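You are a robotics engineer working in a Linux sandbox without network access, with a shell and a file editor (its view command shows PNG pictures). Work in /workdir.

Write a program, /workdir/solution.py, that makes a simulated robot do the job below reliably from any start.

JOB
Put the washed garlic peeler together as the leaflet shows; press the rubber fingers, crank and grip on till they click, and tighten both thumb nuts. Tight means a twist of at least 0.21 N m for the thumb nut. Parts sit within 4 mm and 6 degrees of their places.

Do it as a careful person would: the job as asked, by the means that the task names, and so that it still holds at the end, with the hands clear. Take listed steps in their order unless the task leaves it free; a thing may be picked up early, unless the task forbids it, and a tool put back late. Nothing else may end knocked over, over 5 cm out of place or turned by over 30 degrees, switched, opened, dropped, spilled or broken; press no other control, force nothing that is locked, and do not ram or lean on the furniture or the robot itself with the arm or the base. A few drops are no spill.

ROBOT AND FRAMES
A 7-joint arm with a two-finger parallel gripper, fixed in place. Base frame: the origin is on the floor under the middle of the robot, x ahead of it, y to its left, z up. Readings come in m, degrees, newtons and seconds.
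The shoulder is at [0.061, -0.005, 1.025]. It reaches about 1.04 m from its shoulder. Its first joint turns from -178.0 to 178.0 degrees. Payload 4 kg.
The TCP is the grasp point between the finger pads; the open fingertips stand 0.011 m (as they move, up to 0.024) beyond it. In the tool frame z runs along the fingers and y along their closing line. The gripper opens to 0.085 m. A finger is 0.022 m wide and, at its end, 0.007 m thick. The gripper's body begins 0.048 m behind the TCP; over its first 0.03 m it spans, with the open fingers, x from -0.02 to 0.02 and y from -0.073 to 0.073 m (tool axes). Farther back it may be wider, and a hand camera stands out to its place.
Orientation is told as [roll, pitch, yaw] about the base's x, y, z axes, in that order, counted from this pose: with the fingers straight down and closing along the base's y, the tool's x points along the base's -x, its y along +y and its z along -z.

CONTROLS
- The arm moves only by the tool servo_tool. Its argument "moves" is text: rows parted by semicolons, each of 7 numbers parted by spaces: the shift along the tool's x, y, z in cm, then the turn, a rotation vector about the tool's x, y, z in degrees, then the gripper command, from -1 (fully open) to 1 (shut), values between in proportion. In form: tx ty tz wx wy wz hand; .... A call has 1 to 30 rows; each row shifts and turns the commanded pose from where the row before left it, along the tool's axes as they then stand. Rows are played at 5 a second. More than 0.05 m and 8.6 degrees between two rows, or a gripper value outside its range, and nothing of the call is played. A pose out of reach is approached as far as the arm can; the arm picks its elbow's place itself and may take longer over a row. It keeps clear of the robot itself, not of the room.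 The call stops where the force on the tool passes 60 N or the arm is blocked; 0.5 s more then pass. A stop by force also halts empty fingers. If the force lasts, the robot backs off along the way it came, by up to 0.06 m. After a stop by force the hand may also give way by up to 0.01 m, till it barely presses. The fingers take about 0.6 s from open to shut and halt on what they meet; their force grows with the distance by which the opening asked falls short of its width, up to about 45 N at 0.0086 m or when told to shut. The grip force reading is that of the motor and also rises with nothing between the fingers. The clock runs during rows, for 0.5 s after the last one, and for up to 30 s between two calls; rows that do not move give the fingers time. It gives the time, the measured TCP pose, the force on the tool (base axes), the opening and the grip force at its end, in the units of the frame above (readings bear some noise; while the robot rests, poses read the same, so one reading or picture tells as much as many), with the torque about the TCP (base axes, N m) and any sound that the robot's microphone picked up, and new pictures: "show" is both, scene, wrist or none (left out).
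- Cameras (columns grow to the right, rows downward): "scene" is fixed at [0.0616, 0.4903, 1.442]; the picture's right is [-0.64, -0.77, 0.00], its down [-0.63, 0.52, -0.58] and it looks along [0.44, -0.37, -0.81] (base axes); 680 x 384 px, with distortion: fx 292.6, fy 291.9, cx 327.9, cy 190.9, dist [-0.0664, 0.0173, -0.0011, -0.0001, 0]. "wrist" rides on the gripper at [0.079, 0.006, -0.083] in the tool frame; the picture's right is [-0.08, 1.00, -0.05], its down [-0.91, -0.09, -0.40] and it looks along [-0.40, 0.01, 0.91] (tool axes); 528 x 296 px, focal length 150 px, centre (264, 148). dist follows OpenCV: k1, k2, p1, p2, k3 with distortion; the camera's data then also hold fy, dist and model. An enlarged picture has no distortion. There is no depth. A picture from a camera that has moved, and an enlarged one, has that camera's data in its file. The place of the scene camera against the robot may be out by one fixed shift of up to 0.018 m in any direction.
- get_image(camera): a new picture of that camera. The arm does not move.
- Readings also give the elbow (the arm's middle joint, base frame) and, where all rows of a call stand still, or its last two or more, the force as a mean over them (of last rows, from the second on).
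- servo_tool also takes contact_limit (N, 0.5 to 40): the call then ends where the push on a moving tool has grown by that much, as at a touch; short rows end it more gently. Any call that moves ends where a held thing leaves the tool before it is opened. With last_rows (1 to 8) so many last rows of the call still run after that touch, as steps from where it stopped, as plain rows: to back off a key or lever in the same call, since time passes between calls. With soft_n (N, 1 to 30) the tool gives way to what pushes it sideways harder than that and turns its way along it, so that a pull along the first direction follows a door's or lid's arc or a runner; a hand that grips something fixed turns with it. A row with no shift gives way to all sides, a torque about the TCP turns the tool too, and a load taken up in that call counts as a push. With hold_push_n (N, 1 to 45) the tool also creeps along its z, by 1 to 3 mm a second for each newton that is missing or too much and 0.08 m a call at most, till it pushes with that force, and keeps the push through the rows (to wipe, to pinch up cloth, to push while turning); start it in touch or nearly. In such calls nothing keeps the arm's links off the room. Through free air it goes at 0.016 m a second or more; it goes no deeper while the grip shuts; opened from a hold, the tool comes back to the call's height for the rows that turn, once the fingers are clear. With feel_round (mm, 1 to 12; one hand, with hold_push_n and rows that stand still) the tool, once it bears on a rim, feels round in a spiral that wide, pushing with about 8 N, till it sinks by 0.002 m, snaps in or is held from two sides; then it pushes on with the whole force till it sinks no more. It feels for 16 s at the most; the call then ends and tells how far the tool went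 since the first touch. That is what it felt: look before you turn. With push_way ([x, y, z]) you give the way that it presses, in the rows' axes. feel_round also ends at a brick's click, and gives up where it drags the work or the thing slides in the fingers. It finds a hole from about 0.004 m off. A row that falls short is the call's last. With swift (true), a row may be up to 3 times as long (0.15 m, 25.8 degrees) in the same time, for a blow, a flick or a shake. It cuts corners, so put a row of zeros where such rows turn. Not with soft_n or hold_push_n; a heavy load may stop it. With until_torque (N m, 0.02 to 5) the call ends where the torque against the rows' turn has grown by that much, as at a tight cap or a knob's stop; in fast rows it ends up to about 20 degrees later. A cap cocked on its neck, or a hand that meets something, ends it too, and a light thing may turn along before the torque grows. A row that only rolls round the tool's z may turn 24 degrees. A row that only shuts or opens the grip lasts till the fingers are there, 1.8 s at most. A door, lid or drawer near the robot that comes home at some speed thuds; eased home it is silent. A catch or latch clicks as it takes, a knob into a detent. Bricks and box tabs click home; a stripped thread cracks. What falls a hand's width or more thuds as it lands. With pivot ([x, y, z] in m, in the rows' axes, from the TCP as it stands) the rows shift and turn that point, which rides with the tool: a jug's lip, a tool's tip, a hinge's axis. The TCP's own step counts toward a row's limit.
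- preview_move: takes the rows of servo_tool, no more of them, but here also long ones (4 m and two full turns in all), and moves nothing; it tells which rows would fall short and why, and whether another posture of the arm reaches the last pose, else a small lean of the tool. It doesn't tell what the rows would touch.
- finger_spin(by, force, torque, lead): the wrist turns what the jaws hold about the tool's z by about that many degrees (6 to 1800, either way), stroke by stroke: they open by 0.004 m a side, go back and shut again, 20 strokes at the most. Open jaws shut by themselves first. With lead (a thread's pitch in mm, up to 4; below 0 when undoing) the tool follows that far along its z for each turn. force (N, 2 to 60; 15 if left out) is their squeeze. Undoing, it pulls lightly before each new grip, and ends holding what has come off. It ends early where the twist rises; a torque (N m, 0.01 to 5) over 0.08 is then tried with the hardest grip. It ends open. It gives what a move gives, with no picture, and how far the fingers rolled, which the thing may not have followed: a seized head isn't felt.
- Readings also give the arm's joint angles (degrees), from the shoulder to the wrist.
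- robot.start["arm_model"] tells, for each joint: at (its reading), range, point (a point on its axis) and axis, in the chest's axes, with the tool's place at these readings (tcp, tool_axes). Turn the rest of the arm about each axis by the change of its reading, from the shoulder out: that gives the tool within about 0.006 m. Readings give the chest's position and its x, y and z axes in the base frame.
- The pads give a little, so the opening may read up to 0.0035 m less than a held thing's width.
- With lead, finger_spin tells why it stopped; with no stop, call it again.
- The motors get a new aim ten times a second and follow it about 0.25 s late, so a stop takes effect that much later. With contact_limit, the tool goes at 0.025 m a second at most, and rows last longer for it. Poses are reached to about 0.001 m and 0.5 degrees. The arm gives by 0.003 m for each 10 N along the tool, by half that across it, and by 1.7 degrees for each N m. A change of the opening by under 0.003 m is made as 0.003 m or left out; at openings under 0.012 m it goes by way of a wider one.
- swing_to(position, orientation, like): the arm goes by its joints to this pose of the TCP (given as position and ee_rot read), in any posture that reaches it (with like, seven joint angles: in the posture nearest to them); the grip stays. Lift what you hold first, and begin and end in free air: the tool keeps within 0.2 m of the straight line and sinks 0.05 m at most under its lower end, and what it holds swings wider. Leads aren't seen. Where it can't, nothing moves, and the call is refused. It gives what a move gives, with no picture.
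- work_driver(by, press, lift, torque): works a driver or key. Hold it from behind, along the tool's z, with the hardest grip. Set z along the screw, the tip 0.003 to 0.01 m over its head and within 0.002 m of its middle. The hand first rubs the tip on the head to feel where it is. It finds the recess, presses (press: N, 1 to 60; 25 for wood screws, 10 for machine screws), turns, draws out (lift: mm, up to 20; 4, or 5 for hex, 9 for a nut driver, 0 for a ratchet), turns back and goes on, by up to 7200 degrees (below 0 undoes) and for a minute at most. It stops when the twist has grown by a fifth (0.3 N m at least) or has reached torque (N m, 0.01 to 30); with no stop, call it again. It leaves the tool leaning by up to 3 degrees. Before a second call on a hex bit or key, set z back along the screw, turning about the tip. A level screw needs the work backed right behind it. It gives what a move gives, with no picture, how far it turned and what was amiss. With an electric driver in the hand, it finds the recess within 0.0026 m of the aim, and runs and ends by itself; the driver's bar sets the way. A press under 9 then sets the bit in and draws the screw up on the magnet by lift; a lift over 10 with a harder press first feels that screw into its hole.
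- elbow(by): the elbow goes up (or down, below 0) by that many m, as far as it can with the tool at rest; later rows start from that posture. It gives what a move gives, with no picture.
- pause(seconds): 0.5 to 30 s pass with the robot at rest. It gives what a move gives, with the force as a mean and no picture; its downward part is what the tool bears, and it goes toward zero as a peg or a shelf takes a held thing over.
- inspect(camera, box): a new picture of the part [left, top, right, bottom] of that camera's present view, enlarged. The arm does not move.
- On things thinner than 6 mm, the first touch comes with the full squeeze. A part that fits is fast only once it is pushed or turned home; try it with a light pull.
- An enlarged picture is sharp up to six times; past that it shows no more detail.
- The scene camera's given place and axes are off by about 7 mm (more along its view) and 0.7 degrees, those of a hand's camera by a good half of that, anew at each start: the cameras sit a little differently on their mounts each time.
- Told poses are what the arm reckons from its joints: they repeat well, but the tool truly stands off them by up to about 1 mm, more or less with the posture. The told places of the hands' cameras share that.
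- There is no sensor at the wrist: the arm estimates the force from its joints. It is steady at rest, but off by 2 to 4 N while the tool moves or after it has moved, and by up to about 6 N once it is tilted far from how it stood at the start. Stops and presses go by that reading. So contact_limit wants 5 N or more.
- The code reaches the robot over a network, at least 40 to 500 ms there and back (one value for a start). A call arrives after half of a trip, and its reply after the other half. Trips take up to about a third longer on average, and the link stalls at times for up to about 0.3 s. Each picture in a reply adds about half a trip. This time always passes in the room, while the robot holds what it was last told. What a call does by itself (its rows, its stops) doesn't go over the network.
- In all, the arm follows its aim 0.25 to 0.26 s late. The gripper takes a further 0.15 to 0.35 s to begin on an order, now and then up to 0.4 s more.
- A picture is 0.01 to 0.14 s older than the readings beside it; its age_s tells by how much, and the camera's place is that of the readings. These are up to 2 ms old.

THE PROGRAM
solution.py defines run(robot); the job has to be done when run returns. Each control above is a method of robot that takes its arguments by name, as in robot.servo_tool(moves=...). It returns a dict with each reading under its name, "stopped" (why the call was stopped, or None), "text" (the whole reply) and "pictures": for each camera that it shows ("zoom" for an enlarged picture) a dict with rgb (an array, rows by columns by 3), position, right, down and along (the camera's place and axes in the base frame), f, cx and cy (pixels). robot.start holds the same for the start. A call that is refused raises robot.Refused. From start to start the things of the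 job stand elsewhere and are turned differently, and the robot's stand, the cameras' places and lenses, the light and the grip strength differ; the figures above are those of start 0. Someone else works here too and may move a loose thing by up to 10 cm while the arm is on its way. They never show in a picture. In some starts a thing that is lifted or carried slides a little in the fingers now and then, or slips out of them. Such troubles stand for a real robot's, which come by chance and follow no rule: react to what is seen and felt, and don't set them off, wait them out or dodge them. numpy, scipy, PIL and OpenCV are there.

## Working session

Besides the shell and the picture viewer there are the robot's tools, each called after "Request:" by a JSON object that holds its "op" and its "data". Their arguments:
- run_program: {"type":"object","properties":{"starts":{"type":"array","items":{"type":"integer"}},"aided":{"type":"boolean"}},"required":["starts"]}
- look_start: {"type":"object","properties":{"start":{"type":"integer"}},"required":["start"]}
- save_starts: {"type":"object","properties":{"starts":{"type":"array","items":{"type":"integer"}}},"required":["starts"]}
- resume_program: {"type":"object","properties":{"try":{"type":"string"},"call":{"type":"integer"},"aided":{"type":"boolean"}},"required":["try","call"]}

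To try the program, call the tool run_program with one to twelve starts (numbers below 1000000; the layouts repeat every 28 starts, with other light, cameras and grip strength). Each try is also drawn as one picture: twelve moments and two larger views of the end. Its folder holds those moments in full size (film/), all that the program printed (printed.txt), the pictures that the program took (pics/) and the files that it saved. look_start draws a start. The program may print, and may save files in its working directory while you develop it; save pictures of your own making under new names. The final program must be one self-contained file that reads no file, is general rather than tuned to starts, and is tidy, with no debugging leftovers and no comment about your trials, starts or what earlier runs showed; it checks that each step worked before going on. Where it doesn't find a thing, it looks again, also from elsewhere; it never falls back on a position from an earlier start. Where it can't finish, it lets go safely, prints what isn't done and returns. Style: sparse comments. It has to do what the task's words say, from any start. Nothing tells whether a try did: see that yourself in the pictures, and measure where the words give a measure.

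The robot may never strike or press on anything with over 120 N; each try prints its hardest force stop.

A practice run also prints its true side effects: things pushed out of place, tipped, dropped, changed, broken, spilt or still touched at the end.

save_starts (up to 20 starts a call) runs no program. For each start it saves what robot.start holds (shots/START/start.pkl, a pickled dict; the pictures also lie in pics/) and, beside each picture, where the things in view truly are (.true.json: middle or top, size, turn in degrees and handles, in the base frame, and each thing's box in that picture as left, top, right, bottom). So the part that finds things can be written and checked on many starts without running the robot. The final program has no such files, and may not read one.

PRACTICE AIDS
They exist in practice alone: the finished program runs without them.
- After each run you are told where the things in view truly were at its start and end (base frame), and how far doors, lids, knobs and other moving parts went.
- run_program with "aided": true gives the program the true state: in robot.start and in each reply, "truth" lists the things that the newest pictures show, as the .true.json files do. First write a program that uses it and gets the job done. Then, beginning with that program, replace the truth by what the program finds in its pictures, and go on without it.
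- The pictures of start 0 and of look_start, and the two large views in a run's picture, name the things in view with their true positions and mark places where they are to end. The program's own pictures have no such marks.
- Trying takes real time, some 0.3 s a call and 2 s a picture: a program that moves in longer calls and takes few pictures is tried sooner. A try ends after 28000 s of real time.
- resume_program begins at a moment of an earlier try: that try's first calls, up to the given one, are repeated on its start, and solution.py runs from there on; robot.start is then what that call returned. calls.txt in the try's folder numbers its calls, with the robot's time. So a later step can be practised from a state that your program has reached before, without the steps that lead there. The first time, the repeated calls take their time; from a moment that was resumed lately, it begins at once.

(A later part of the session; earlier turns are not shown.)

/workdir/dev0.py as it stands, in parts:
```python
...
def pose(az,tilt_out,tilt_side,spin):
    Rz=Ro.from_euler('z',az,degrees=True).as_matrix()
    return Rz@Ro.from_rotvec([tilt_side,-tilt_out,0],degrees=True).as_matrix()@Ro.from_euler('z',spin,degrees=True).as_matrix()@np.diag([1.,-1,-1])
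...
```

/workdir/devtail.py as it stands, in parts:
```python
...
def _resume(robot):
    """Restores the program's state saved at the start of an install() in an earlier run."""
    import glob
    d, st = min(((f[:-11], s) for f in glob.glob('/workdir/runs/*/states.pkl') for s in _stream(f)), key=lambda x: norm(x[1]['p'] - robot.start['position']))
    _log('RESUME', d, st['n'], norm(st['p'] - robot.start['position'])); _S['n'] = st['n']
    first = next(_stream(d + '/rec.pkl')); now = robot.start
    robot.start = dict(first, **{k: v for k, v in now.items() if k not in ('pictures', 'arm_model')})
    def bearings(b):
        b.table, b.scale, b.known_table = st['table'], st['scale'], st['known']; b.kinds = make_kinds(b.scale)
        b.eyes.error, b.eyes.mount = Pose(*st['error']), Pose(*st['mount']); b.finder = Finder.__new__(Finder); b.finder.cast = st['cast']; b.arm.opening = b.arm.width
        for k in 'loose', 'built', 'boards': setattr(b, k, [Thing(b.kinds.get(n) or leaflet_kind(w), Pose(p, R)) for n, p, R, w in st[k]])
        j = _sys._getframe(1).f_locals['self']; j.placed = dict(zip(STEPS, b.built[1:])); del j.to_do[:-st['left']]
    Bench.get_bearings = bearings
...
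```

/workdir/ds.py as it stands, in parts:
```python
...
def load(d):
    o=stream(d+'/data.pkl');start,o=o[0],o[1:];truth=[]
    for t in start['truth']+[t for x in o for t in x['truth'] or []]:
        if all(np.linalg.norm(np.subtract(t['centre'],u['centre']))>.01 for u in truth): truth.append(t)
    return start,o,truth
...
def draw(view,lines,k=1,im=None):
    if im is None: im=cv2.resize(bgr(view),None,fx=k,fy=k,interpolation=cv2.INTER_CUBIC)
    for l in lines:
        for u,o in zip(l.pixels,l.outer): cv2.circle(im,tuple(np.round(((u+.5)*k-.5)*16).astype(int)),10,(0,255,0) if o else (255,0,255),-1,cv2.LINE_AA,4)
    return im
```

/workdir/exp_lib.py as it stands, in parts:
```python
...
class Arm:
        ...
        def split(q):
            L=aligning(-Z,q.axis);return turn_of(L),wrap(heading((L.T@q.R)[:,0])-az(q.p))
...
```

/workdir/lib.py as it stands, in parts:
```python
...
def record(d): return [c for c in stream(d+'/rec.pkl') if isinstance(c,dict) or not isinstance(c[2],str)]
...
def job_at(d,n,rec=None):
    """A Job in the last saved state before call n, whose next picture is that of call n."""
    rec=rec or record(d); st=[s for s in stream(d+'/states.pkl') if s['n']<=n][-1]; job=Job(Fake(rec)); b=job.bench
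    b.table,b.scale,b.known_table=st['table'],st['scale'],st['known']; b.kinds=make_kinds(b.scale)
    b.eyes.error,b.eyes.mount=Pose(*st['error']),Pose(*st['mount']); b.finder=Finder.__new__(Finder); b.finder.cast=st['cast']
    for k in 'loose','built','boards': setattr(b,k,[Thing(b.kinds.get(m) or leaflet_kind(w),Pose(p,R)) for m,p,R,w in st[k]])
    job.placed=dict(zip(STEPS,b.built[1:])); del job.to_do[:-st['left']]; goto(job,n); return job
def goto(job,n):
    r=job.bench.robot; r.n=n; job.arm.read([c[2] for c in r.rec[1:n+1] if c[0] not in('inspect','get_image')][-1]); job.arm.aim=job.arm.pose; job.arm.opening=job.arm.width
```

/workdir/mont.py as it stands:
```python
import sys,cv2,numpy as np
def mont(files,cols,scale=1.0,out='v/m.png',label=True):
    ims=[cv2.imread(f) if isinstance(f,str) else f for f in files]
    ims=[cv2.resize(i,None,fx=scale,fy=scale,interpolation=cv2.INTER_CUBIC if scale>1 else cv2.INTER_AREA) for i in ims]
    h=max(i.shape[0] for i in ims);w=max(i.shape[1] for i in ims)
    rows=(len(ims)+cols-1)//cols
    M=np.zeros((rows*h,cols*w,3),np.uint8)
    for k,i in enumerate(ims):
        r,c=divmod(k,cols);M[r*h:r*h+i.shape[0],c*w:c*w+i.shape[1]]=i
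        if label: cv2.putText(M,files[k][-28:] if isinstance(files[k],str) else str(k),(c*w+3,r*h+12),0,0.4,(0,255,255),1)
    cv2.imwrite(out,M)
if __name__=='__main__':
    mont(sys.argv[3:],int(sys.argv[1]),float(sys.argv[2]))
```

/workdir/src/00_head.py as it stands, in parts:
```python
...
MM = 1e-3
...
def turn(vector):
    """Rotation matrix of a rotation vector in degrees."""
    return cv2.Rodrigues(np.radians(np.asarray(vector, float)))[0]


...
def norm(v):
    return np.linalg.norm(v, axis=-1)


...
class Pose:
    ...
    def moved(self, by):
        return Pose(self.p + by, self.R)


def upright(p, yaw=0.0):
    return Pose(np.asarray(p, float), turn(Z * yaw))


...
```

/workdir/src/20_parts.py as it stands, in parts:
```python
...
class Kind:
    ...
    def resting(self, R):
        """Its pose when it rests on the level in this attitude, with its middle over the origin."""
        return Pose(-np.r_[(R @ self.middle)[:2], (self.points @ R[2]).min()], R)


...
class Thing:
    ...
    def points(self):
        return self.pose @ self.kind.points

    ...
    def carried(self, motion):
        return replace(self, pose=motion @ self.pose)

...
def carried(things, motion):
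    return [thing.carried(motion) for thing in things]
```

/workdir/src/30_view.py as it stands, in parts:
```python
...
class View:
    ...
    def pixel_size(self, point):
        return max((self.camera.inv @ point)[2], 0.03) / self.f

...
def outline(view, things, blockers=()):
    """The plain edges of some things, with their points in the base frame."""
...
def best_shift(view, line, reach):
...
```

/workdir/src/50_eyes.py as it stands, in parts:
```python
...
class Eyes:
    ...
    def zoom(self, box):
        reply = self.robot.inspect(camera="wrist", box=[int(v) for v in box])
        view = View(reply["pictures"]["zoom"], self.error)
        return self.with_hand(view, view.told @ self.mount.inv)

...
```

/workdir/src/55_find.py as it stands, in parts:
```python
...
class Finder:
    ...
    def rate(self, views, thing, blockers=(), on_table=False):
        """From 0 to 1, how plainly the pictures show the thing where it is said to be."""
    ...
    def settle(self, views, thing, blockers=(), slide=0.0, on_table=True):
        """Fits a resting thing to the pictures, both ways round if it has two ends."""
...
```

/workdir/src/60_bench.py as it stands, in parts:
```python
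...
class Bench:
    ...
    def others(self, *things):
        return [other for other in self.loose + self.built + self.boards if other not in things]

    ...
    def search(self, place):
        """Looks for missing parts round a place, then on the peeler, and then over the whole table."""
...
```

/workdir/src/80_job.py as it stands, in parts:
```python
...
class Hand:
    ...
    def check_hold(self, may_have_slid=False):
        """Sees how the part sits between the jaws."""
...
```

```bash
cd /workdir && cat src/30_view.py src/55_find.py
```

```text
# ---------------------------------------------------------------- pictures

def tones_of(rgb):
    return cv2.transform(rgb, np.array([[1 / 3, 1 / 3, 1 / 3, 15], [1.5, -1.5, 0, 0], [-0.6, -0.6, 1.2, 0]]))


def hues_of(rgb):
    return np.log(rgb + 8) @ np.float32([[1 / 3, 1, -0.5], [1 / 3, -1, -0.5], [1 / 3, 0, 1]])


def edge_field(tones, floor):
    """Per pixel, the edge's direction as a doubled angle; its length nears 1 on a plain edge."""
    dy, dx = np.gradient(tones, axis=(0, 1)) / tones[..., :1]
    xx, yy, xy = (np.einsum("ijk,ijk->ij", a, b) for a, b in [(dx, dx), (dy, dy), (dx, dy)])
    floor = max(4 * np.median((xx + yy)[::4, ::4]), floor ** 2)
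    return np.dstack([xx - yy, 2 * xy]) / (xx + yy + np.float32(floor))[..., None]


class View:
    """A picture with its camera."""

    def __init__(self, picture, mount_error=None):
        axes = np.c_[picture["right"], picture["down"], picture["along"]]
        self.told = Pose(np.array(picture["position"], float), Rotation.from_matrix(axes).as_matrix())
        self.camera = self.told @ mount_error if mount_error else self.told
        self.rgb = cv2.GaussianBlur(np.float32(picture["rgb"]), (0, 0), 0.7)
        self.tones = tones_of(self.rgb)
        self.f, self.centre = picture["f"], np.array([picture["cx"], picture["cy"]]) - 0.5
        self.size = np.array(self.rgb.shape[1::-1])
        self.tool, self.width, self.hand, self.fields = None, None, [], {}

    def edge_field(self, blur):
        if blur not in self.fields:
            self.fields[blur] = edge_field(cv2.GaussianBlur(self.tones, (0, 0), blur), 0.02 / blur)
        return self.fields[blur]

    def project(self, points, camera=None):
        q = (camera or self.camera).inv @ points
        return self.centre + self.f * q[..., :2] / np.maximum(q[..., 2:], 1e-4)

    def rays(self, pixels):
        q = (np.asarray(pixels) - self.centre) / self.f
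        return np.concatenate([q, np.ones_like(q[..., :1])], -1) @ self.camera.R.T

    def on_plane(self, pixels, z):
        rays = self.rays(pixels)
        return self.camera.p + rays * ((z - self.camera.p[2]) / np.minimum(rays[..., 2:], -1e-3))

    def shows(self, pixels, margin=3):
        return np.all((pixels >= margin) & (pixels < self.size - 1 - margin), -1)

    def sees(self, points, things=()):
        """Which points are in the picture, and hidden neither by the hand nor by one of the things."""
        seen, ways = self.shows(self.project(points)), unit(self.camera.p - points)
        for thing in [*things, *self.hand]:
            near = norm(cross(thing.middle - points, ways)) < np.hypot(thing.kind.radius, thing.kind.height / 2)
            for solid in thing.kind.solids if near.any() and not thing.kind.clear else ():
                near &= seen
                seen[near] = ~solid.crossings(thing.pose.inv @ points[near], ways[near] @ thing.pose.R)[0]
        return seen

    def pixel_size(self, point):
        return max((self.camera.inv @ point)[2], 0.03) / self.f

    def from_above(self, corner, cell, shape):
        """The picture laid flat on a level grid, and where it covers that grid."""
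        lens = np.array([[self.f, 0, self.centre[0]], [0, self.f, self.centre[1]], Z])
        warp = lens @ self.camera.R.T @ np.c_[X * cell, Y * cell, corner - self.camera.p]
        flags = cv2.INTER_LINEAR | cv2.WARP_INVERSE_MAP
        inner = np.pad(np.ones(self.size[::-1] - 4, np.float32), 2)
        return (cv2.warpPerspective(self.rgb, warp, shape[::-1], flags=flags, borderMode=cv2.BORDER_REPLICATE),
                cv2.warpPerspective(inner, warp, shape[::-1], flags=flags))

    def sample(self, image, pixels):
        pixels = np.asarray(pixels, np.float32)
        return cv2.remap(image, pixels[..., 0], pixels[..., 1], cv2.INTER_LINEAR, borderMode=cv2.BORDER_REPLICATE)


@dataclass
class Contour:
    """The visible edges of a shape: points in its own frame, their pixels and outward normals."""
    points: np.ndarray
    pixels: np.ndarray
    normals: np.ndarray
    outer: np.ndarray

    def __getitem__(self, keep):
        return Contour(self.points[keep], self.pixels[keep], self.normals[keep], self.outer[keep])

    def __len__(self):
        return len(self.points)

    def lonely(self, gap=3.5):
        """Which points have no second edge running close beside them."""
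        pairs = cKDTree(self.pixels).query_pairs(gap + 0.5, output_type="ndarray")
        (a, b), (m, n) = self.pixels[pairs.T], self.normals[pairs.T]
        across = abs(np.sum((a - b) * m, 1))
        beside = (across > 0.8) & (norm(a - b) ** 2 - across ** 2 < 4) & (abs(np.sum(m * n, 1)) > 0.9)
        return ~np.isin(np.arange(len(self)), pairs[beside])


def contour(view, solids, pose, blockers=(), spacing=3.0):
    eye = pose.inv @ view.camera.p
    step = spacing * view.pixel_size(pose.p)
    points, tangents, normals, rim = (
        np.concatenate(c) for c in zip(*(e for s in solids for e in s.edges(eye, step))))
    pixels = view.project(pose @ points)
    lifted = points + normals * 0.12 * MM
    seen, ways = view.shows(pixels), unit(eye - lifted)
    for solid in solids:
        ahead, behind = solid.crossings(lifted, ways)
        seen &= ~ahead
        rim &= ~behind & ~ahead
    if blockers is not None:
        seen[seen] = view.sees(pose @ (lifted + ways * 0.5 * MM)[seen], blockers)
    along = unit(view.project(pose @ (points + tangents * 1e-5)) - pixels)
    across = np.c_[along[:, 1], -along[:, 0]]
    across[np.sum(across * (view.project(pose @ lifted) - pixels), 1) < 0] *= -1
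    return Contour(points, pixels, across, rim)[seen]


def outline(view, things, blockers=()):
    """The plain edges of some things, with their points in the base frame."""
    parts = []
    for thing in things:
        others = [other for other in [*things, *blockers] if other is not thing]
        line = contour(view, thing.kind.solids, thing.pose, others)
        parts.append((thing.pose @ line.points, line.pixels, line.normals, line.outer))
    line = Contour(*map(np.concatenate, zip(*parts)))
    return line[line.outer | line.lonely()]


def agreement(view, line, shifts, blur):
    """How well the picture's edges run along the contour, for each shift of it and each point."""
    nx, ny = line.normals.T
    field = view.sample(view.edge_field(blur), line.pixels + shifts[:, None])
    return field[..., 0] * (nx * nx - ny * ny) + field[..., 1] * 2 * nx * ny


def best_shift(view, line, reach):
    stride = 1 + int(reach / 14)
    steps = np.arange(-(reach // stride), reach // stride + 1) * stride
    shifts = np.dstack(np.meshgrid(steps, steps)).reshape(-1, 2)
    scores = agreement(view, line[::1 + len(line) // 160], shifts, 0.4 + 0.6 * stride).mean(1)
    best = np.argmax(scores - 0.03 * norm(shifts) / reach)
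    return shifts[best], scores[best]


def find_edges(view, line, reach):
    """For each contour point: how far out along its normal the likeliest edge lies, and how plain it is."""
    t = np.arange(-reach - 1.5, reach + 1.75, 0.5)
    side = np.c_[-line.normals[:, 1], line.normals[:, 0]][:, None]
    grid = line.pixels[:, None] + line.normals[:, None] * t[:, None]
    tones = sum(view.sample(view.tones, grid + side * k) for k in (-1.3, 0, 1.3)) / 3
    slope = norm(ndimage.gaussian_filter1d(tones, 1.2, axis=1, order=1, mode="nearest"))
    slope *= 2 / tones[..., 0].mean(1, keepdims=True)
    left, mid, right, t = slope[:, 2:-4], slope[:, 3:-3], slope[:, 4:-2], t[3:-3]
    worth = np.where((mid >= left) & (mid > right), np.sqrt(mid), 0) * np.exp(-(t / reach) ** 2)
    rows, best = np.arange(len(mid)), worth.argmax(1)
    left, mid, right = left[rows, best], mid[rows, best], right[rows, best]
    offset = t[best] + 0.25 * np.clip((right - left) / np.maximum(2 * mid - left - right, 1e-9), -1, 1)
    return offset, np.clip((mid - 0.012) / 0.04, 0, 1) * (worth[rows, best] > 0)


def solve(misses, x, weights, width, prior):
    """A few robust Gauss-Newton steps; prior holds the weights that keep x near zero."""
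    x = np.array(x, float)
    miss = misses(x)
    slopes = np.stack([(misses(x + e * 1e-3) - miss) / 1e-3 for e in np.eye(len(x))], 1)
    step = np.zeros_like(x)
    for _ in range(5):
        w = weights / (1 + ((miss + slopes @ step) / width) ** 2) ** 2
        step = -np.linalg.solve(slopes.T @ (slopes * w[:, None]) + np.diag(prior), slopes.T @ (w * miss) + prior * x)
    return x + step


def fit(views, things, frame, play, slide=0.0, blockers=()):
    """The motion that lays the edges of the things, as one body, on those in the pictures.

    play: by how many mm and degrees they are likely to be off, along and about the frame's axes."""
    def motion_of(x):
        return frame @ Pose(x[:3] * MM, turn(x[3:])) @ frame.inv

    def misses(x):
        change = motion_of(x) @ motion.inv
        return np.concatenate([np.sum(line.normals * (view.project(change @ line.points) - found), 1)
                               for view, line, found, _ in seen])

    x = np.zeros(6)
    for stage, reach in enumerate([6, 4, 3, 2, 2] if slide else [3, 2]):
        seen, motion = [], motion_of(x)
        for view in views:
            size = view.pixel_size(frame.p)
            line = outline(view, [thing.carried(motion) for thing in things], blockers)
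            if len(line) < 8:
                continue
            if stage == 0 and slide > 2 * size:
                line.pixels += best_shift(view, line, int(slide / size))[0]
            offset, weight = find_edges(view, line, np.clip(4 * MM / size, 2, reach))
            weight *= np.where(line.outer, 1, 0.5) * min(1, 150 / len(line))
            seen.append((view, line, line.pixels + line.normals * offset[:, None], weight))
        if seen:
            x = solve(misses, x, np.concatenate([s[-1] for s in seen]), reach / 2, 1 / (np.square(play) + 1e-6))
    return motion_of(x)


# ---------------------------------------------------------------- finding things

CELL = 2 * MM


def correlate(image, kernel):
    return cv2.filter2D(image, -1, np.float32(kernel), borderType=cv2.BORDER_CONSTANT)


def plainness(view, line, size):
    blur = 0.5 if size > 0.9 * MM else 1.0 if size > 0.35 * MM else 1.6
    return agreement(view, line, np.zeros((1, 2)), blur)[0] if len(line) else np.zeros(0)


def turn_on_shaft(view, things, blockers):
    """How the rotor with its fingers, or the crank, has turned since it was last seen."""
    first, *others = things
    telling = replace(first, kind=replace(first.kind, solids=first.kind.solids[1:]))
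    size = view.pixel_size(first.pose.p)

    def support(angle):
        line = outline(view, [thing.carried(about(first.pose.p, angle)) for thing in [telling, *others]], blockers)
        return plainness(view, line, size).sum() / (len(line) + 20)

    rough = max(np.arange(-30, 30, 1.5), key=support)
    angles = rough + np.arange(0, 360, first.kind.period)
    return about(first.pose.p, max(angles, key=lambda angle: support(angle) - 0.02 * (angle != rough)))


@cache
def stencils(kind, tip):
    """How the resting part looks from above: its outline's height and, by yaw, its edges and its fill."""
    points = kind.resting(turn(Y * tip)) @ np.concatenate([s.surface(0.7 * MM) for s in kind.solids])
    half = 2 * int(norm(points[:, :2]).max() / CELL) + 14
    tops = np.zeros((2 * half + 1,) * 2, np.float32)
    np.maximum.at(tops, tuple(np.round(points[:, 1::-1] / MM).astype(int).T + half), points[:, 2] + 1e-6)
    shape = ndimage.binary_closing(tops > 0)
    result = []
    for yaw in spread(0, 180, min(24, 0.6 / kind.radius)) if tip or kind.period >= 180 else [0]:
        turned = cv2.warpAffine(np.float32(shape), cv2.getRotationMatrix2D((half, half), -yaw, 1), shape.shape)
        fill = cv2.GaussianBlur(turned, (0, 0), 1.2)[::2, ::2]
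        dy, dx = np.gradient(fill)
        edge = np.hypot(dx, dy) + 1e-9
        around = ndimage.binary_dilation(fill > 0.5, iterations=5) & (fill < 0.02)
        result.append((yaw, (dx * dx - dy * dy) / edge / edge.sum(), 2 * dx * dy / edge / edge.sum(),
                       fill / fill.sum() - around / around.sum()))
    return np.median(tops[shape ^ ndimage.binary_erosion(shape)]), result


class Finder:
    """Finds and judges parts by their edges, and by their colour in the light that falls on the table."""

    def __init__(self, views, base):
        ring = base.p + level(np.arange(0, 360, 3.0)) * np.array([0.13, 0.15, 0.17])[:, None, None]
        rgb = [view.sample(view.rgb, view.project(ring))[view.shows(view.project(ring))] for view in views]
        self.cast = np.median(hues_of(np.concatenate(rgb)), 0) - WOOD[0]

    def likeness(self, hues, colour):
        mean, stray = np.float32(colour)
        mean += self.cast * (1 if colour is WOOD else np.array([0.5, 0.7, 0.25]))
        off = (hues - mean) / stray
        return 1 / (1 + (np.einsum("...k,...k", off, off) / 5) ** 2)

    def rate(self, views, thing, blockers=(), on_table=False):
        """From 0 to 1, how plainly the pictures show the thing where it is said to be."""
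        points = thing.points[::1 + len(thing.kind.points) // 150]
        scores, weights = [], []
        for view in views:
            seen = view.sees(points, blockers)
            line = outline(view, [thing], blockers) if seen.any() else []
            if len(line) < 8:
                continue
            size = view.pixel_size(thing.middle)
            score = max(0, np.average(plainness(view, line, size), weights=0.4 + line.outer))
            inside = hues_of(view.sample(view.rgb, view.project(points[seen])[None]))
            score *= min(1, 0.3 + 0.3 * thing.kind.clear + self.likeness(inside, thing.kind.colour).mean())
            if on_table and line.outer.any():
                outside = view.sample(view.rgb, (line.pixels + line.normals * 9 * MM / size)[None, line.outer])
                score *= min(1, 0.4 + 1.5 * self.likeness(hues_of(outside), WOOD).mean())
            scores.append(score)
            weights.append(seen.mean() ** 2 / size)
        return np.average(scores, weights=weights) if scores else 0

    def candidates(self, views, kinds, area, z, blockers=(), every_way=False, on_table=True):
        """The likeliest places of such parts on a level surface, best first."""
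        cells = grid(area.min(0), area.max(0), CELL, z)
        masks = [np.kron(view.sees(cells[::4, ::4].reshape(-1, 3) + Z * 0.01, blockers).reshape(cells[::4, ::4].shape[:2]),
                         np.ones((4, 4), np.float32))[:len(cells), :cells.shape[1]] for view in views]
        found = []
        for kind, tip in [(k, t) for k in kinds for t in k.tips[:None if every_way else 1]]:
            height, shapes = stencils(kind, tip)
            layers, weight = np.zeros((*cells.shape[:2], 4), np.float32), np.full(cells.shape[:2], 0.5, np.float32)
            for view, mask in zip(views, masks):
                rgb, shown = view.from_above(cells[0, 0] + Z * height, CELL, mask.shape)
                hues = hues_of(rgb)
                layers += (mask * shown)[..., None] * np.dstack([
                    edge_field(tones_of(rgb), 0.035), self.likeness(hues, kind.colour), self.likeness(hues, WOOD)])
                weight += mask * shown
            *layers, wood = (layers / weight[..., None]).transpose(2, 0, 1)
            best, yaws = np.full_like(wood, -1), np.zeros_like(wood)
            for yaw, *kernels in shapes:
                score = sum(correlate(layer, kernel) for layer, kernel in zip(layers, kernels))
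                yaws[score > best] = yaw
                best = np.maximum(best, score)
            if on_table:
                best *= np.minimum(1, 4 * cv2.blur(wood, (len(shapes[0][1]) + 10,) * 2))
            for _ in range(kind.count + 2):
                peak = np.unravel_index(best.argmax(), best.shape)
                thing = Thing(kind, upright(cells[peak], yaws[peak]) @ kind.resting(turn(Y * tip)))
                cv2.circle(best, tuple(map(int, peak[::-1])), int(kind.radius / CELL) // 2 + 6, -1, -1)
                found.append(self.settle(views, thing, blockers, on_table=on_table))
        return sorted(found, key=lambda thing: -thing.score)

    def settle(self, views, thing, blockers=(), slide=0.0, on_table=True):
        """Fits a resting thing to the pictures, both ways round if it has two ends."""
        views = [view for view in views if view.shows(view.project(thing.middle), -20)]
        play = [10, 10, 0.3, 0, 0.5 * thing.lying, 15 * bool(thing.lying or thing.kind.period)]

        def fitted(start, slide):
            frame = upright(start.middle, heading(start.pose.axis))
            result = start.carried(fit(views, [start], frame, play, slide, blockers))
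            return replace(result, score=self.rate(views, result, blockers, on_table))

        thing = fitted(thing, slide)
        if thing.lying or thing.kind.period == 360:
            return max(thing, fitted(thing.turned(180), min(slide, 4 * MM)), key=lambda t: t.score)
        return thing

    def leaflet(self, views, shoulder, bearing, table):
        """The leaning board: paper within its edges and table beside them."""
        lean = Pose(np.zeros(3), turn(X * 60))
        hues = [hues_of(view.rgb) for view in views]
        papers = [self.likeness(h, PAPER) - self.likeness(h, WOOD) for h in hues]
        run = np.linspace(0.04, 0.96, 8)[:, None]
        edge = lean @ np.r_[(run - 0.5) * X, run * Y * 0.4 - X / 2, run * Y * 0.4 + X / 2]
        out = lean @ np.repeat([-Y, -X, X], len(run), 0)

        def scores(guesses, gap):
            x, y, yaw, width = guesses.T[..., None, None]
            total, count = 0, 30
            local = np.concatenate([edge * width - out * gap, edge * width + out * gap], 1)
            along, back = level(yaw[..., 0]), level(yaw[..., 0] + 90)
            points = x * X + y * Y + local[..., :1] * along + local[..., 1:2] * back + (local[..., 2:] + table) * Z
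            for view, paper in zip(views, papers):
                pixels = view.project(points)
                inner, outer = np.split(view.sample(paper, pixels), 2, 1)
                shown = np.logical_and(*np.split(view.shows(pixels), 2, 1))
                total, count = total + ((inner - outer) * shown).sum(1), count + shown.sum(1)
            return total / count

        r, a, yaw = (v.ravel() for v in np.meshgrid(np.arange(0.45, 1.0, 0.025), bearing + np.arange(-50, 50, 2.5),
                                                    np.arange(-60, 61, 8)))
        guesses = np.c_[(shoulder + level(a) * r[:, None])[:, :2], a + yaw - 90, np.full_like(r, 0.42)]
        chance = np.random.default_rng(0)
        for gap in 0.025, 0.02, 0.014, 0.01, 0.007, 0.005, 0.004:
            best = guesses[np.argsort(-scores(guesses, gap))[:20]]
            guesses = np.repeat(best, 60, 0) + chance.normal(size=(1200, 4)) * [0.5, 0.5, 130, 0.5] * gap
            guesses[:, 3] = np.clip(guesses[:, 3], 0.36, 0.48)
        x, y, yaw, width = best[0]
        return Thing(leaflet_kind(width), upright([x, y, table], yaw) @ lean, scores(best[:1], 0.006)[0])


def overlap(a, b):
    return norm((a.middle - b.middle)[:2]) < 0.7 * max(a.kind.radius, b.kind.radius, 20 * MM)
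```

```bash
cd /workdir && cat src/20_parts.py src/50_eyes.py | head -230; cat ds.py
```

```text
# ---------------------------------------------------------------- the parts

# Colours are logarithms: brightness, red over green, blue over yellow; then how far each may stray.
WOOD = (4.55, 0.26, -0.56), (0.6, 0.07, 0.2)
GREEN = (4.3, -0.4, -0.03), (0.5, 0.2, 0.25)
STEEL = (4.8, 0.06, -0.11), (0.8, 0.08, 0.15)
CREAM = (5.1, 0.07, -0.15), (0.4, 0.08, 0.15)
PAPER = (4.9, 0.07, -0.12), (0.6, 0.1, 0.15)
YELLOW = (4.65, 0.25, -1.2), (0.45, 0.12, 0.35)
BRASS = (4.25, 0.28, -1.05), (0.55, 0.13, 0.35)
RED = (4.2, 1.1, -0.7), (0.5, 0.35, 0.5)
BLUE = (4.25, -0.6, 0.77), (0.55, 0.35, 0.4)
BLACK = (3.8, 0.07, -0.1), (0.4, 0.1, 0.18)
BROWN = (4.0, 0.48, -0.5), (0.35, 0.14, 0.22)

# Measures in mm of a full-size peeler.
PLATE, PLATE_EDGE = rectangle(-99.6, 99.6, -69.65, 69.65), 12.4
RODS = [(84, 0), (-84, 0)]
PEGS = [tuple(level(a)[:2] * 38) for a in range(0, 360, 60)]
TUBE, CRANK_PIN = (0, -40), (58, 0)


@dataclass(eq=False)
class Kind:
    """A sort of part. The jaws span `width` at `handle`, which is also as low as the pads may go.

    It looks the same after a turn by `period`, can rest tipped by `tips`, and bears things at the height `deck`."""
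    name: str
    colour: tuple
    solids: list
    handle: np.ndarray = None
    width: float = 0
    count: int = 1
    period: int = 0
    tips: tuple = (0,)
    deck: float = 0
    clear: bool = False

    def __post_init__(self):
        self.points = np.concatenate([s.surface(4 * MM) for s in self.solids])
        low, high = self.points.min(0), self.points.max(0)
        self.middle, self.height = (low + high) / 2, high[2]
        self.radius = norm((self.points - self.middle)[:, :2]).max()

    def resting(self, R):
        """Its pose when it rests on the level in this attitude, with its middle over the origin."""
        return Pose(-np.r_[(R @ self.middle)[:2], (self.points @ R[2]).min()], R)


def make_kinds(scale):
    def lathe(*profile, at=(0, 0)):
        return Lathe(profile, at, scale)

    def pin(r, low, high, taper, at=(0, 0)):
        return lathe((0, low), (r, low), (r, high - 1.8), (r - taper, high), (0, high), at=at)

    def at(height, place=(0, 0)):
        return np.array([*place, height]) * scale

    circle = level(np.arange(0, 360, 7.5))[:, :2]
    ears = cv2.convexHull(np.float32(np.r_[circle * 66, circle * 14 + RODS[0], circle * 14 + RODS[1]]))[:, 0]
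    small = (0, 90, 180)
    kinds = [
        Kind("base", GREEN, [Prism(PLATE, 0, PLATE_EDGE, scale=scale), pin(4, 14, 62, 1.25),
                             *(pin(4, 14, 115.3, 1, rod) for rod in RODS)], period=180, deck=14 * scale),
        Kind("pan", STEEL, [lathe((4.55, 0), (66.5, 0), (66.5, 22), (64.3, 22), (64.3, 3), (9, 3), (9, 12), (4.55, 12))],
             at(4.7), 18 * scale, deck=3 * scale),
        Kind("collar", YELLOW, [lathe((4.55, 0), (11, 0), (11, 12), (5.5, 12), (4.55, 11))],
             at(2.2), 22 * scale, tips=(0, 90)),
        Kind("rotor", CREAM, [lathe((0, 0), (56, 0), (56, 4), (11, 4), (11, 40), (8.5, 43), (6, 43), (6, 95.7),
                                    (3.8, 95.7), (3.8, 104.8), (2.6, 106.7), (0, 106.7)),
                              *(pin(3.5, 4, 13, 0.7, peg) for peg in PEGS)],
             at(55), 12 * scale, period=60, deck=4 * scale),
        Kind("finger", BLUE, [lathe((0, 10), (3.5, 10), (3.5, 1), (4.8, 0), (7.9, 0), (7.9, 11.4), (7.45, 13), (7.45, 26.6), (5, 30), (0, 30))],
             at(9), 16 * scale, count=6, tips=(90, 0, 180)),
        Kind("drum", STEEL, [lathe((59, 0), (62.2, 0), (62.2, 75), (59, 75))], at(61, (0, 60.6)), 3.2 * scale, clear=True),
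        Kind("lid", CREAM, [Prism(ears, 0, 6, [(0, 0, 9.3), *((*rod, 4.65) for rod in RODS)], scale),
                            lathe((13.8, 6), (17.75, 6), (17.75, 24), (13.8, 24), at=TUBE)],
             at(8, TUBE), 35.5 * scale, period=360, deck=6 * scale),
        Kind("bush", BRASS, [lathe((6.6, 0), (8.5, 0), (8.5, 6), (13, 6), (13, 17), (6.6, 17))],
             at(8), 26 * scale, tips=small),
        Kind("stopper", RED, [lathe((0, 0), (12.5, 0), (13.5, 1.5), (13.5, 11.7), (17, 11.7), (17, 22), (15, 24), (0, 24))],
             at(13.5), 34 * scale, tips=small),
        Kind("nut", BLACK, [lathe((4.25, 0), (8, 0), (8, 3), (13.65, 3), (13.65, 14), (4.25, 14))],
             at(4), 27.8 * scale, count=2, tips=small),
        Kind("crank", STEEL, [lathe((0, 0), (11, 0), (11, 18.2), (9, 20), (0, 20)),
                              Prism(rectangle(0, 58, -6.8, 6.8), 0, 5.7, scale=scale),
                              lathe((0, 0), (11, 0), (11, 6.4), (0, 6.4), at=CRANK_PIN), pin(3.75, 6.4, 17.2, 1, CRANK_PIN)],
             at(7), 22 * scale, period=360),
        Kind("grip", BROWN, [lathe((0, 0), (9, 0), (9, 11.5), (13, 18.3), (13, 30), (8, 35), (0, 35))],
             at(14), 26 * scale, tips=(90, 0, 180)),
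    ]
    return {kind.name: kind for kind in kinds}


def leaflet_kind(width):
    return Kind("leaflet", PAPER, [Prism(rectangle(-width / 2, width / 2, 0, 0.715 * width), -2 * MM, 0)])


@dataclass(eq=False)
class Thing:
    kind: Kind
    pose: Pose
    score: float = 0
    tries: int = 0

    @property
    def middle(self):
        return self.pose @ self.kind.middle

    @property
    def points(self):
        return self.pose @ self.kind.points

    @property
    def lying(self):
        return 45 < self.pose.tilt < 135

    def carried(self, motion):
        return replace(self, pose=motion @ self.pose)

    def turned(self, angle):
        return self.carried(about(self.middle, angle))

    def upended(self):
        return self.carried(about(self.middle, 180, X))


def carried(things, motion):
    return [thing.carried(motion) for thing in things]


# ---------------------------------------------------------------- the hand and its camera

def hand_boxes(width):
    """The gripper as boxes (x, y and z ranges in the tool frame); the two pads come first."""
    y, tip = width / MM / 2, fingertip(width) / MM
    halves = [[(-11, 11), (y, y + 7), (tip - 38, tip)],
              [(-8, 8), (y + 7, y + 14), (tip - 38, tip - 6)],
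              [(-18, 18), (y + 1, y + 15), (tip - 56, tip - 38)],
              [(-14, 14), (y + 7, y + 31), (-48, tip - 50)],
              [(-20, 20), (0, 58 + 0.36 * y), (-80, -46)]]
    boxes = [[x, sorted(np.multiply(span, side)), z] for x, span, z in halves for side in (1, -1)]
    return MM * np.array(boxes + [[(-38, 38), (-55, 55), (-110, -78)], [(-53, 95), (-25, 25), (-125, -80)],
                                  [(-47, 78), (-47, 47), (-190, -110)], [(-48, 48), (-48, 48), (-330, -190)]])


def corners(boxes):
    return np.array([[x, y, z] for xs, ys, zs in boxes for x in xs for y in ys for z in zs])


def lowest(boxes, tool):
    return tool.p[2] + (boxes * tool.R[2][:, None]).min(2).sum(1).min()


def gaps(boxes, tool, cloud, far=0.025):
    """For each box, how far it stays from the nearest point."""
    points = tool.inv @ cloud[cloud[:, 2] > lowest(boxes, tool) - far]
    for k in 1, 0, 2:
        points = points[(points[:, k] > boxes[:, k].min() - far) & (points[:, k] < boxes[:, k].max() + far)]
    out = np.maximum(0, np.maximum(boxes[..., 0] - points[:, None], points[:, None] - boxes[..., 1]))
    return np.sqrt(np.einsum("ijk,ijk->ij", out, out).min(0, initial=far ** 2))


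@cache
def jaws_kind(millimetres):
    boxes = hand_boxes(millimetres * MM)[:10] + [-1.2 * MM, 1.2 * MM]
    return Kind("jaws", BLACK, [Prism(rectangle(*x, *y), *z) for x, y, z in boxes])


def pad_solids(width):
    """The two pads with their rounded ends, in the frame PAD_FRAME of the tool."""
    y, tip = width / MM / 2 + 0.14, fingertip(width) / MM
    corner = level(np.linspace(0, 90, 7))[:, :2] * 5 + [6, tip - 5]
    outline = np.r_[[[11, tip - 37]], corner, (corner * [-1, 1])[::-1], [[-11, tip - 37]]]
    return [Prism(outline, y, y + 6.55, scale=MM), Prism(outline, -y - 6.55, -y, scale=MM)]


PAD_FRAME = Pose(np.zeros(3), np.c_[X, Z, -Y])


def find_plate(view, table):
    """The green base plate's rough pose, or None."""
    r, g, b = cv2.GaussianBlur(view.rgb, (0, 0), 0.8).transpose(2, 0, 1)
    green = (g - r) / (r + g + b + 30) * (g > 0.9 * b)
    best, pose = 0.6, None
    for limit in 0.0, 0.03, 0.07, 0.12:
        for border in cv2.findContours(np.uint8(green > limit), cv2.RETR_LIST, cv2.CHAIN_APPROX_NONE)[0]:
            if len(border) < 40:
                continue
            points = np.float32(view.on_plane(border[:, 0], table + PLATE_EDGE * MM)[:, :2])
            middle, sides, angle = cv2.minAreaRect(points)
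            short, long = np.sort(sides) + 1e-6
            score = cv2.contourArea(points) / short / long - abs(np.log(long / 0.19)) - abs(np.log(short / 0.134))
            if score > best:
                best, pose = score, upright([*middle, table], angle + 90 * (sides[1] > sides[0]))
    return pose


def calibrate(plate_views, pad_views, base):
    """Fits the camera's seat on the hand, the plate's pose and the size of the parts, all together."""
    def unpack(x):
        return Pose(x[:3] * MM, turn(x[3:6])), upright(base.p + x[6:9] * MM, base.yaw + x[9]), (0.96 + x[10] / 100) * MM

    def misses(x):
        error, pose, scale = unpack(x)
        out = []
        for view, points, normals, found, _ in seen:
            places = view.tool @ (PAD_FRAME @ points) if view in pad_views else pose @ (points * scale)
            out.append(np.sum(normals * (view.project(places, view.told @ error) - found), 1))
        return np.concatenate(out)

    x = np.zeros(11)
    for stage, (slide, reach) in enumerate([(60, 14), (20, 8), (0, 4), (0, 2), (20, 5), (8, 3), (0, 2.5), (0, 2)]):
        error, pose, scale = unpack(x)
        seen = []
        for view in plate_views + pad_views * (stage >= 4):
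            view.camera = view.told @ error
            if view in pad_views:
                line = contour(view, pad_solids(view.width), view.tool @ PAD_FRAME, blockers=None)
                _, along, across = line.points.T - [[0], [fingertip(view.width)], [0]]
                line = line[line.outer & (along > -30 * MM) & ((abs(across) < view.width / 2 + 2 * MM) | (along > -9 * MM))]
                points = line.points
            else:
                line = contour(view, [Prism(PLATE, 0, PLATE_EDGE, scale=scale)], pose, spacing=5)
                line = line[line.outer & (line.points[:, 2] > 0.99 * PLATE_EDGE * scale)]
                points = line.points / scale
            if len(line) < 20:
                continue
            if slide:
import pickle,glob,sys,time,json,os
import numpy as np,cv2
from mont import mont
np.set_printoptions(precision=2,suppress=True,linewidth=200)
RUNS=[d for d in sorted(glob.glob('runs/010_*')+glob.glob('runs/013_*')) if not d.endswith('105')]
def stream(path):
    out=[]
    with open(path,'rb') as f:
        while True:
            try: out.append(pickle.load(f))
            except (EOFError,pickle.UnpicklingError): return out
def load(d):
    o=stream(d+'/data.pkl');start,o=o[0],o[1:];truth=[]
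    for t in start['truth']+[t for x in o for t in x['truth'] or []]:
        if all(np.linalg.norm(np.subtract(t['centre'],u['centre']))>.01 for u in truth): truth.append(t)
    return start,o,truth
def bgr(p): return np.ascontiguousarray(np.uint8(p['rgb'] if isinstance(p,dict) else p.rgb)[...,::-1])
def draw(view,lines,k=1,im=None):
    if im is None: im=cv2.resize(bgr(view),None,fx=k,fy=k,interpolation=cv2.INTER_CUBIC)
    for l in lines:
        for u,o in zip(l.pixels,l.outer): cv2.circle(im,tuple(np.round(((u+.5)*k-.5)*16).astype(int)),10,(0,255,0) if o else (255,0,255),-1,cv2.LINE_AA,4)
    return im
```

```bash
cd /workdir && export OMP_NUM_THREADS=1; cat > t_hold.py <<'E'
from lib import *
def holds(d):
    """(name, examine call, [check calls]) for each fetch in a run"""
    out=[];last=None
    for l in open(d+'/log.txt'):
        w=l.split()
        if len(w)<5: continue
        if w[3]=='examine':
            m=re.search(r'examine (\w+)\[(.*?)\] tilt(\d+)',l); last=(m[1],int(w[0]),np.array(m[2].split(),float)*MM,int(m[3]))
        if w[3]=='check_hold':
            if last: out.append((*last,[])); last=None
            if out: out[-1][-1].append(int(w[0]))
    return out
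def held_at(d,h,rec):
    name,n,p,tilt,ns=h; job=job_at(d,n,rec); b=job.bench; k=b.kinds[name]; v=b.eyes.zoom([0]*4)
    gs=[]
    for yaw in range(0,360,15) if tilt==90 or k.period else [0]:
        t=Thing(k,upright([0,0,0],yaw)@k.resting(turn(Y*(90*round(tilt/90))))); t.pose=t.pose.moved(p-t.middle); gs.append(t)
    t=max(gs,key=lambda t:b.finder.rate([v],t)); b.loose=[o for o in b.loose if not(o.kind is k)]
    t=b.finder.settle([v],t,b.others(),3*MM,on_table=False)
    if abs(t.points[:,2].min()-b.table)<2*MM: pass
    goto(job,ns[0]); b.held=t.carried(job.arm.pose.inv); job.hand.width=job.arm.width
    if name!='drum' and k.period!=360 and name!='lid': b.held.pose=b.held.pose.moved(-Y*(b.held.pose@k.handle)[1])
    return job
if __name__=='__main__':
  ims=[]
  for d,n in ('runs/025_start154',231),('runs/025_start156',166),('runs/025_start157',159):
    rec=record(d); h=[h for h in holds(d) if n in h[-1]][0]; job=held_at(d,h,rec); b=job.bench
    job.hand.check_hold(); v=b.eyes.zoom([0]*4); ims.append(draw(v,[outline(v,[b.held.carried(v.tool)])]))
    goto(job,n); v=b.eyes.zoom([0]*4); s0=b.finder.rate([v],b.held.carried(v.tool),b.others()); ims.append(draw(v,[outline(v,[b.held.carried(v.tool)])]))
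    old=b.held.pose; job.hand.check_hold(True); ims.append(draw(v,[outline(v,[b.held.carried(v.tool)])]))
    print(s0,b.finder.rate([v],b.held.carried(v.tool),b.others()),(b.held.pose.p-old.p)/MM)
  mont([i[:,150:380] for i in ims],3,1.3)
E
python t_hold.py
```

```text
0.8174519489263813 0.9081484638278217 [-2.31  0.31  3.74]
0.8747625319130198 0.9586474829261822 [-2.25  0.1   3.68]
0.6000890793922862 0.7362251033493515 [-5.61  0.56  7.43]
```

View /workdir/v/m.png

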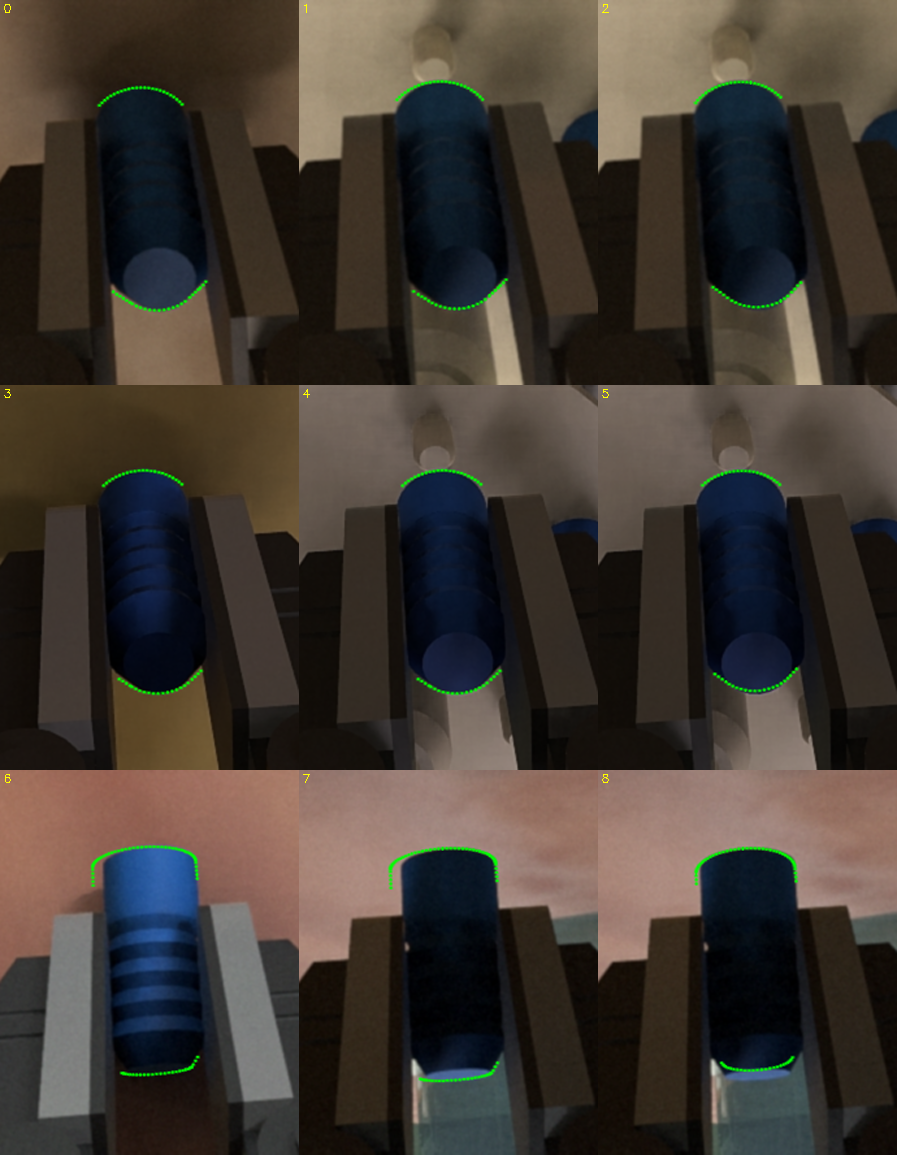

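```bash
cd /workdir && export OMP_NUM_THREADS=1; cat > t_hold2.py <<'E'
from t_hold import *
cv2.setNumThreads(1)
ds_=sorted(glob.glob('runs/01[56]_*')+glob.glob('runs/02[45]_*'))[int(sys.argv[1])::2]
out=[]
for d in ds_:
    if not os.path.exists(d+'/states.pkl'): continue
    rec=record(d)
    for h in holds(d):
        if len(h[-1])<2: continue
        try:
            job=held_at(d,h,rec); b=job.bench; job.hand.check_hold(); v=b.eyes.zoom([0]*4); ref=b.finder.rate([v],b.held.carried(v.tool),b.others())
            for n in h[-1][1:]:
                goto(job,n); v=b.eyes.zoom([0]*4); t=b.held.carried(v.tool); s0=b.finder.rate([v],t,b.others())
                l=outline(v,[t],b.others()); size=v.pixel_size(t.middle); sh,a=best_shift(v,l,int(9*MM/size)); a0=best_shift(v,l,2)[1]
                out.append((d,h[0],h[-1][0],n,ref,s0,sh*size/MM,a,a0))
        except Exception as e: print(d,h[:2],repr(e))
pickle.dump(out,open('hold%s.pkl'%sys.argv[1],'wb'))
E
(python t_hold2.py 0 & python t_hold2.py 1; wait) 2>&1 | tail; python - <<'E'
import pickle,numpy as np
o=pickle.load(open('/workdir/hold0.pkl','rb'))+pickle.load(open('/workdir/hold1.pkl','rb'))
print(len(o))
for r in sorted(o,key=lambda r:(r[0],r[3])):
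    if r[5]<0.6*r[4] or r[5]<0.35 or np.linalg.norm(r[6])>1.3: print(r[0][5:],*r[1:4],'ref %.2f s0 %.2f'%r[4:6],r[6].round(1),'%.2f %.2f'%r[7:])
E
```

```text
runs/016_start151 ('finger', 134) error("OpenCV(4.12.0) /io/opencv/modules/imgproc/src/imgwarp.cpp:1703: error: (-215:Assertion failed) !_map1.empty() in function 'remap'\n")
runs/016_start151 ('finger', 241) error("OpenCV(4.12.0) /io/opencv/modules/imgproc/src/imgwarp.cpp:1703: error: (-215:Assertion failed) !_map1.empty() in function 'remap'\n")
runs/025_start158 ('finger', 219) error("OpenCV(4.12.0) /io/opencv/modules/imgproc/src/imgwarp.cpp:1703: error: (-215:Assertion failed) !_map1.empty() in function 'remap'\n")
runs/025_start158 ('finger', 319) error("OpenCV(4.12.0) /io/opencv/modules/imgproc/src/imgwarp.cpp:1703: error: (-215:Assertion failed) !_map1.empty() in function 'remap'\n")
runs/025_start162 ('finger', 372) error("OpenCV(4.12.0) /io/opencv/modules/imgproc/src/imgwarp.cpp:1703: error: (-215:Assertion failed) !_map1.empty() in function 'remap'\n")
runs/025_start164 ('grip', 682) error("OpenCV(4.12.0) /io/opencv/modules/imgproc/src/imgwarp.cpp:1703: error: (-215:Assertion failed) !_map1.empty() in function 'remap'\n")
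runs/016_start152 ('finger', 236) error("OpenCV(4.12.0) /io/opencv/modules/imgproc/src/imgwarp.cpp:1703: error: (-215:Assertion failed) !_map1.empty() in function 'remap'\n")
runs/025_start157 ('finger', 195) error("OpenCV(4.12.0) /io/opencv/modules/imgproc/src/imgwarp.cpp:1703: error: (-215:Assertion failed) !_map1.empty() in function 'remap'\n")
runs/025_start157 ('finger', 338) error("OpenCV(4.12.0) /io/opencv/modules/imgproc/src/imgwarp.cpp:1703: error: (-215:Assertion failed) !_map1.empty() in function 'remap'\n")
runs/025_start163 ('collar', 91) error("OpenCV(4.12.0) /io/opencv/modules/imgproc/src/imgwarp.cpp:1703: error: (-215:Assertion failed) !_map1.empty() in function 'remap'\n")
654
016_start141 finger 126 129 ref 0.56 s0 0.34 [-0.7 -5.5] 0.47 0.37
016_start141 finger 250 253 ref 0.46 s0 0.33 [3.4 0.7] 0.51 0.36
016_start141 finger 289 292 ref 0.35 s0 0.31 [4.1 0. ] 0.77 0.28
016_start142 collar 54 59 ref 0.72 s0 0.26 [0.  0.7] 0.81 0.56
016_start142 finger 178 181 ref 0.53 s0 0.27 [1.3 0. ] 0.60 0.34
016_start142 finger 219 222 ref 0.66 s0 0.01 [2. 0.] 0.98 0.08
016_start142 finger 291 294 ref 0.35 s0 0.34 [ 2.7 -0.7] 0.71 0.32
016_start145 rotor 72 90 ref 0.82 s0 0.45 [ 0.  -1.7] 0.49 0.46
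016_start145 rotor 72 103 ref 0.82 s0 0.43 [ 0.  -1.7] 0.49 0.45
016_start145 rotor 72 166 ref 0.82 s0 0.21 [ 0.  -4.1] 0.59 0.19
016_start146 finger 151 154 ref 0.45 s0 0.32 [1.3 0. ] 0.58 0.36
016_start148 finger 175 178 ref 0.53 s0 0.71 [-1.3  0. ] 0.87 0.80
016_start148 finger 212 215 ref 0.85 s0 0.29 [1.3 0. ] 0.99 0.86
016_start148 finger 308 312 ref 0.62 s0 0.38 [-1.3 -0.6] 0.61 0.55
016_start149 finger 294 297 ref 0.26 s0 0.25 [4. 0.] 0.80 0.24
016_start150 finger 109 112 ref 0.31 s0 0.38 [-5.4  2. ] 0.46 0.34
016_start150 finger 122 127 ref 0.90 s0 0.36 [0. 0.] 0.60 0.65
016_start153 finger 142 145 ref 0.52 s0 0.33 [1.4 0. ] 0.65 0.36
016_start153 finger 322 325 ref 0.34 s0 0.32 [3.3 0. ] 0.76 0.30
016_start153 lid 389 394 ref 0.35 s0 0.33 [-0.8  0. ] 0.33 0.28
024_start145 finger 146 151 ref 0.67 s0 0.43 [-1.4  0. ] 0.66 0.63
025_start150 finger 327 332 ref 0.75 s0 0.63 [1.4 0. ] 0.96 0.69
025_start150 lid 453 460 ref 0.71 s0 0.62 [-1.5  0. ] 0.60 0.56
025_start154 finger 370 374 ref 0.37 s0 0.40 [3.1 0. ] 0.83 0.39
025_start154 finger 385 390 ref 0.75 s0 0.44 [0. 0.] 0.98 0.99
025_start155 finger 103 107 ref 0.15 s0 0.17 [ 0.7 -3.6] 0.48 0.20
025_start155 finger 154 158 ref 0.00 s0 0.19 [-3.8  0. ] 0.73 0.16
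025_start156 finger 205 209 ref 0.00 s0 0.00 [-3.   0.8] 0.71 -0.11
025_start156 finger 221 226 ref 0.70 s0 0.40 [1.5 0. ] 0.61 0.45
025_start156 finger 429 433 ref 0.00 s0 0.33 [0.7 0. ] 0.48 0.38
025_start157 finger 98 102 ref 0.59 s0 0.34 [1.5 0. ] 0.52 0.40
025_start157 bush 424 431 ref 0.96 s0 0.36 [ 0.  -0.7] 0.96 0.55
025_start157 bush 424 435 ref 0.96 s0 0.34 [ 0.  -1.3] 0.83 0.47
025_start157 stopper 467 473 ref 0.75 s0 0.33 [ 0.  -1.5] 0.79 0.33
025_start157 stopper 467 477 ref 0.75 s0 0.08 [ 0.  -2.3] 0.82 0.11
025_start158 finger 366 371 ref 0.66 s0 0.40 [-3.  0.] 0.53 0.42
025_start158 crank 679 685 ref 0.56 s0 0.35 [ 0.  -0.7] 0.30 0.34
025_start159 finger 142 146 ref 0.30 s0 0.24 [0.8 3. ] 0.58 0.25
025_start160 finger 101 106 ref 0.08 s0 0.00 [1.5 3.7] 0.32 0.07
025_start160 finger 390 394 ref 0.03 s0 0.15 [-3.9 -0.6] 0.65 0.16
025_start160 finger 409 414 ref 0.00 s0 0.14 [-0.7  5. ] 0.53 0.33
025_start160 finger 470 474 ref 0.07 s0 0.02 [1.4 8.6] 0.29 0.18
025_start160 finger 563 567 ref 0.29 s0 0.29 [1.9 0. ] 0.69 0.26
025_start160 finger 601 607 ref 0.72 s0 0.23 [ 0.7 -1.3] 0.85 0.41
025_start160 finger 643 647 ref 0.35 s0 0.25 [-2.6  0.7] 0.70 0.25
025_start160 finger 719 729 ref 0.69 s0 0.38 [0.6 0. ] 0.62 0.57
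025_start160 finger 754 758 ref 0.35 s0 0.26 [4.6 0.7] 0.78 0.29
025_start160 finger 785 791 ref 0.68 s0 0.40 [2.  6.5] 0.82 0.86
025_start161 finger 302 307 ref 0.26 s0 0.22 [-0.8 -8.3] 0.50 0.26
025_start162 finger 304 308 ref 0.42 s0 0.47 [1.5 0. ] 0.72 0.33
025_start162 finger 391 402 ref 0.83 s0 0.41 [0. 0.] 0.54 0.50
025_start162 finger 632 636 ref 0.74 s0 0.15 [-0.6 -1.3] 0.94 0.37
025_start163 collar 74 78 ref 0.03 s0 0.00 [3.6 0. ] 0.76 0.08
025_start163 finger 225 230 ref 0.00 s0 0.02 [0.  1.4] 0.25 0.03
025_start163 drum 423 429 ref 0.81 s0 0.51 [ 2.1 -1.1] 0.73 0.67
025_start163 drum 423 433 ref 0.81 s0 0.69 [-2.1  1.1] 0.63 0.61
025_start164 finger 349 354 ref 0.81 s0 0.48 [-0.7  0.7] 0.81 0.73
```

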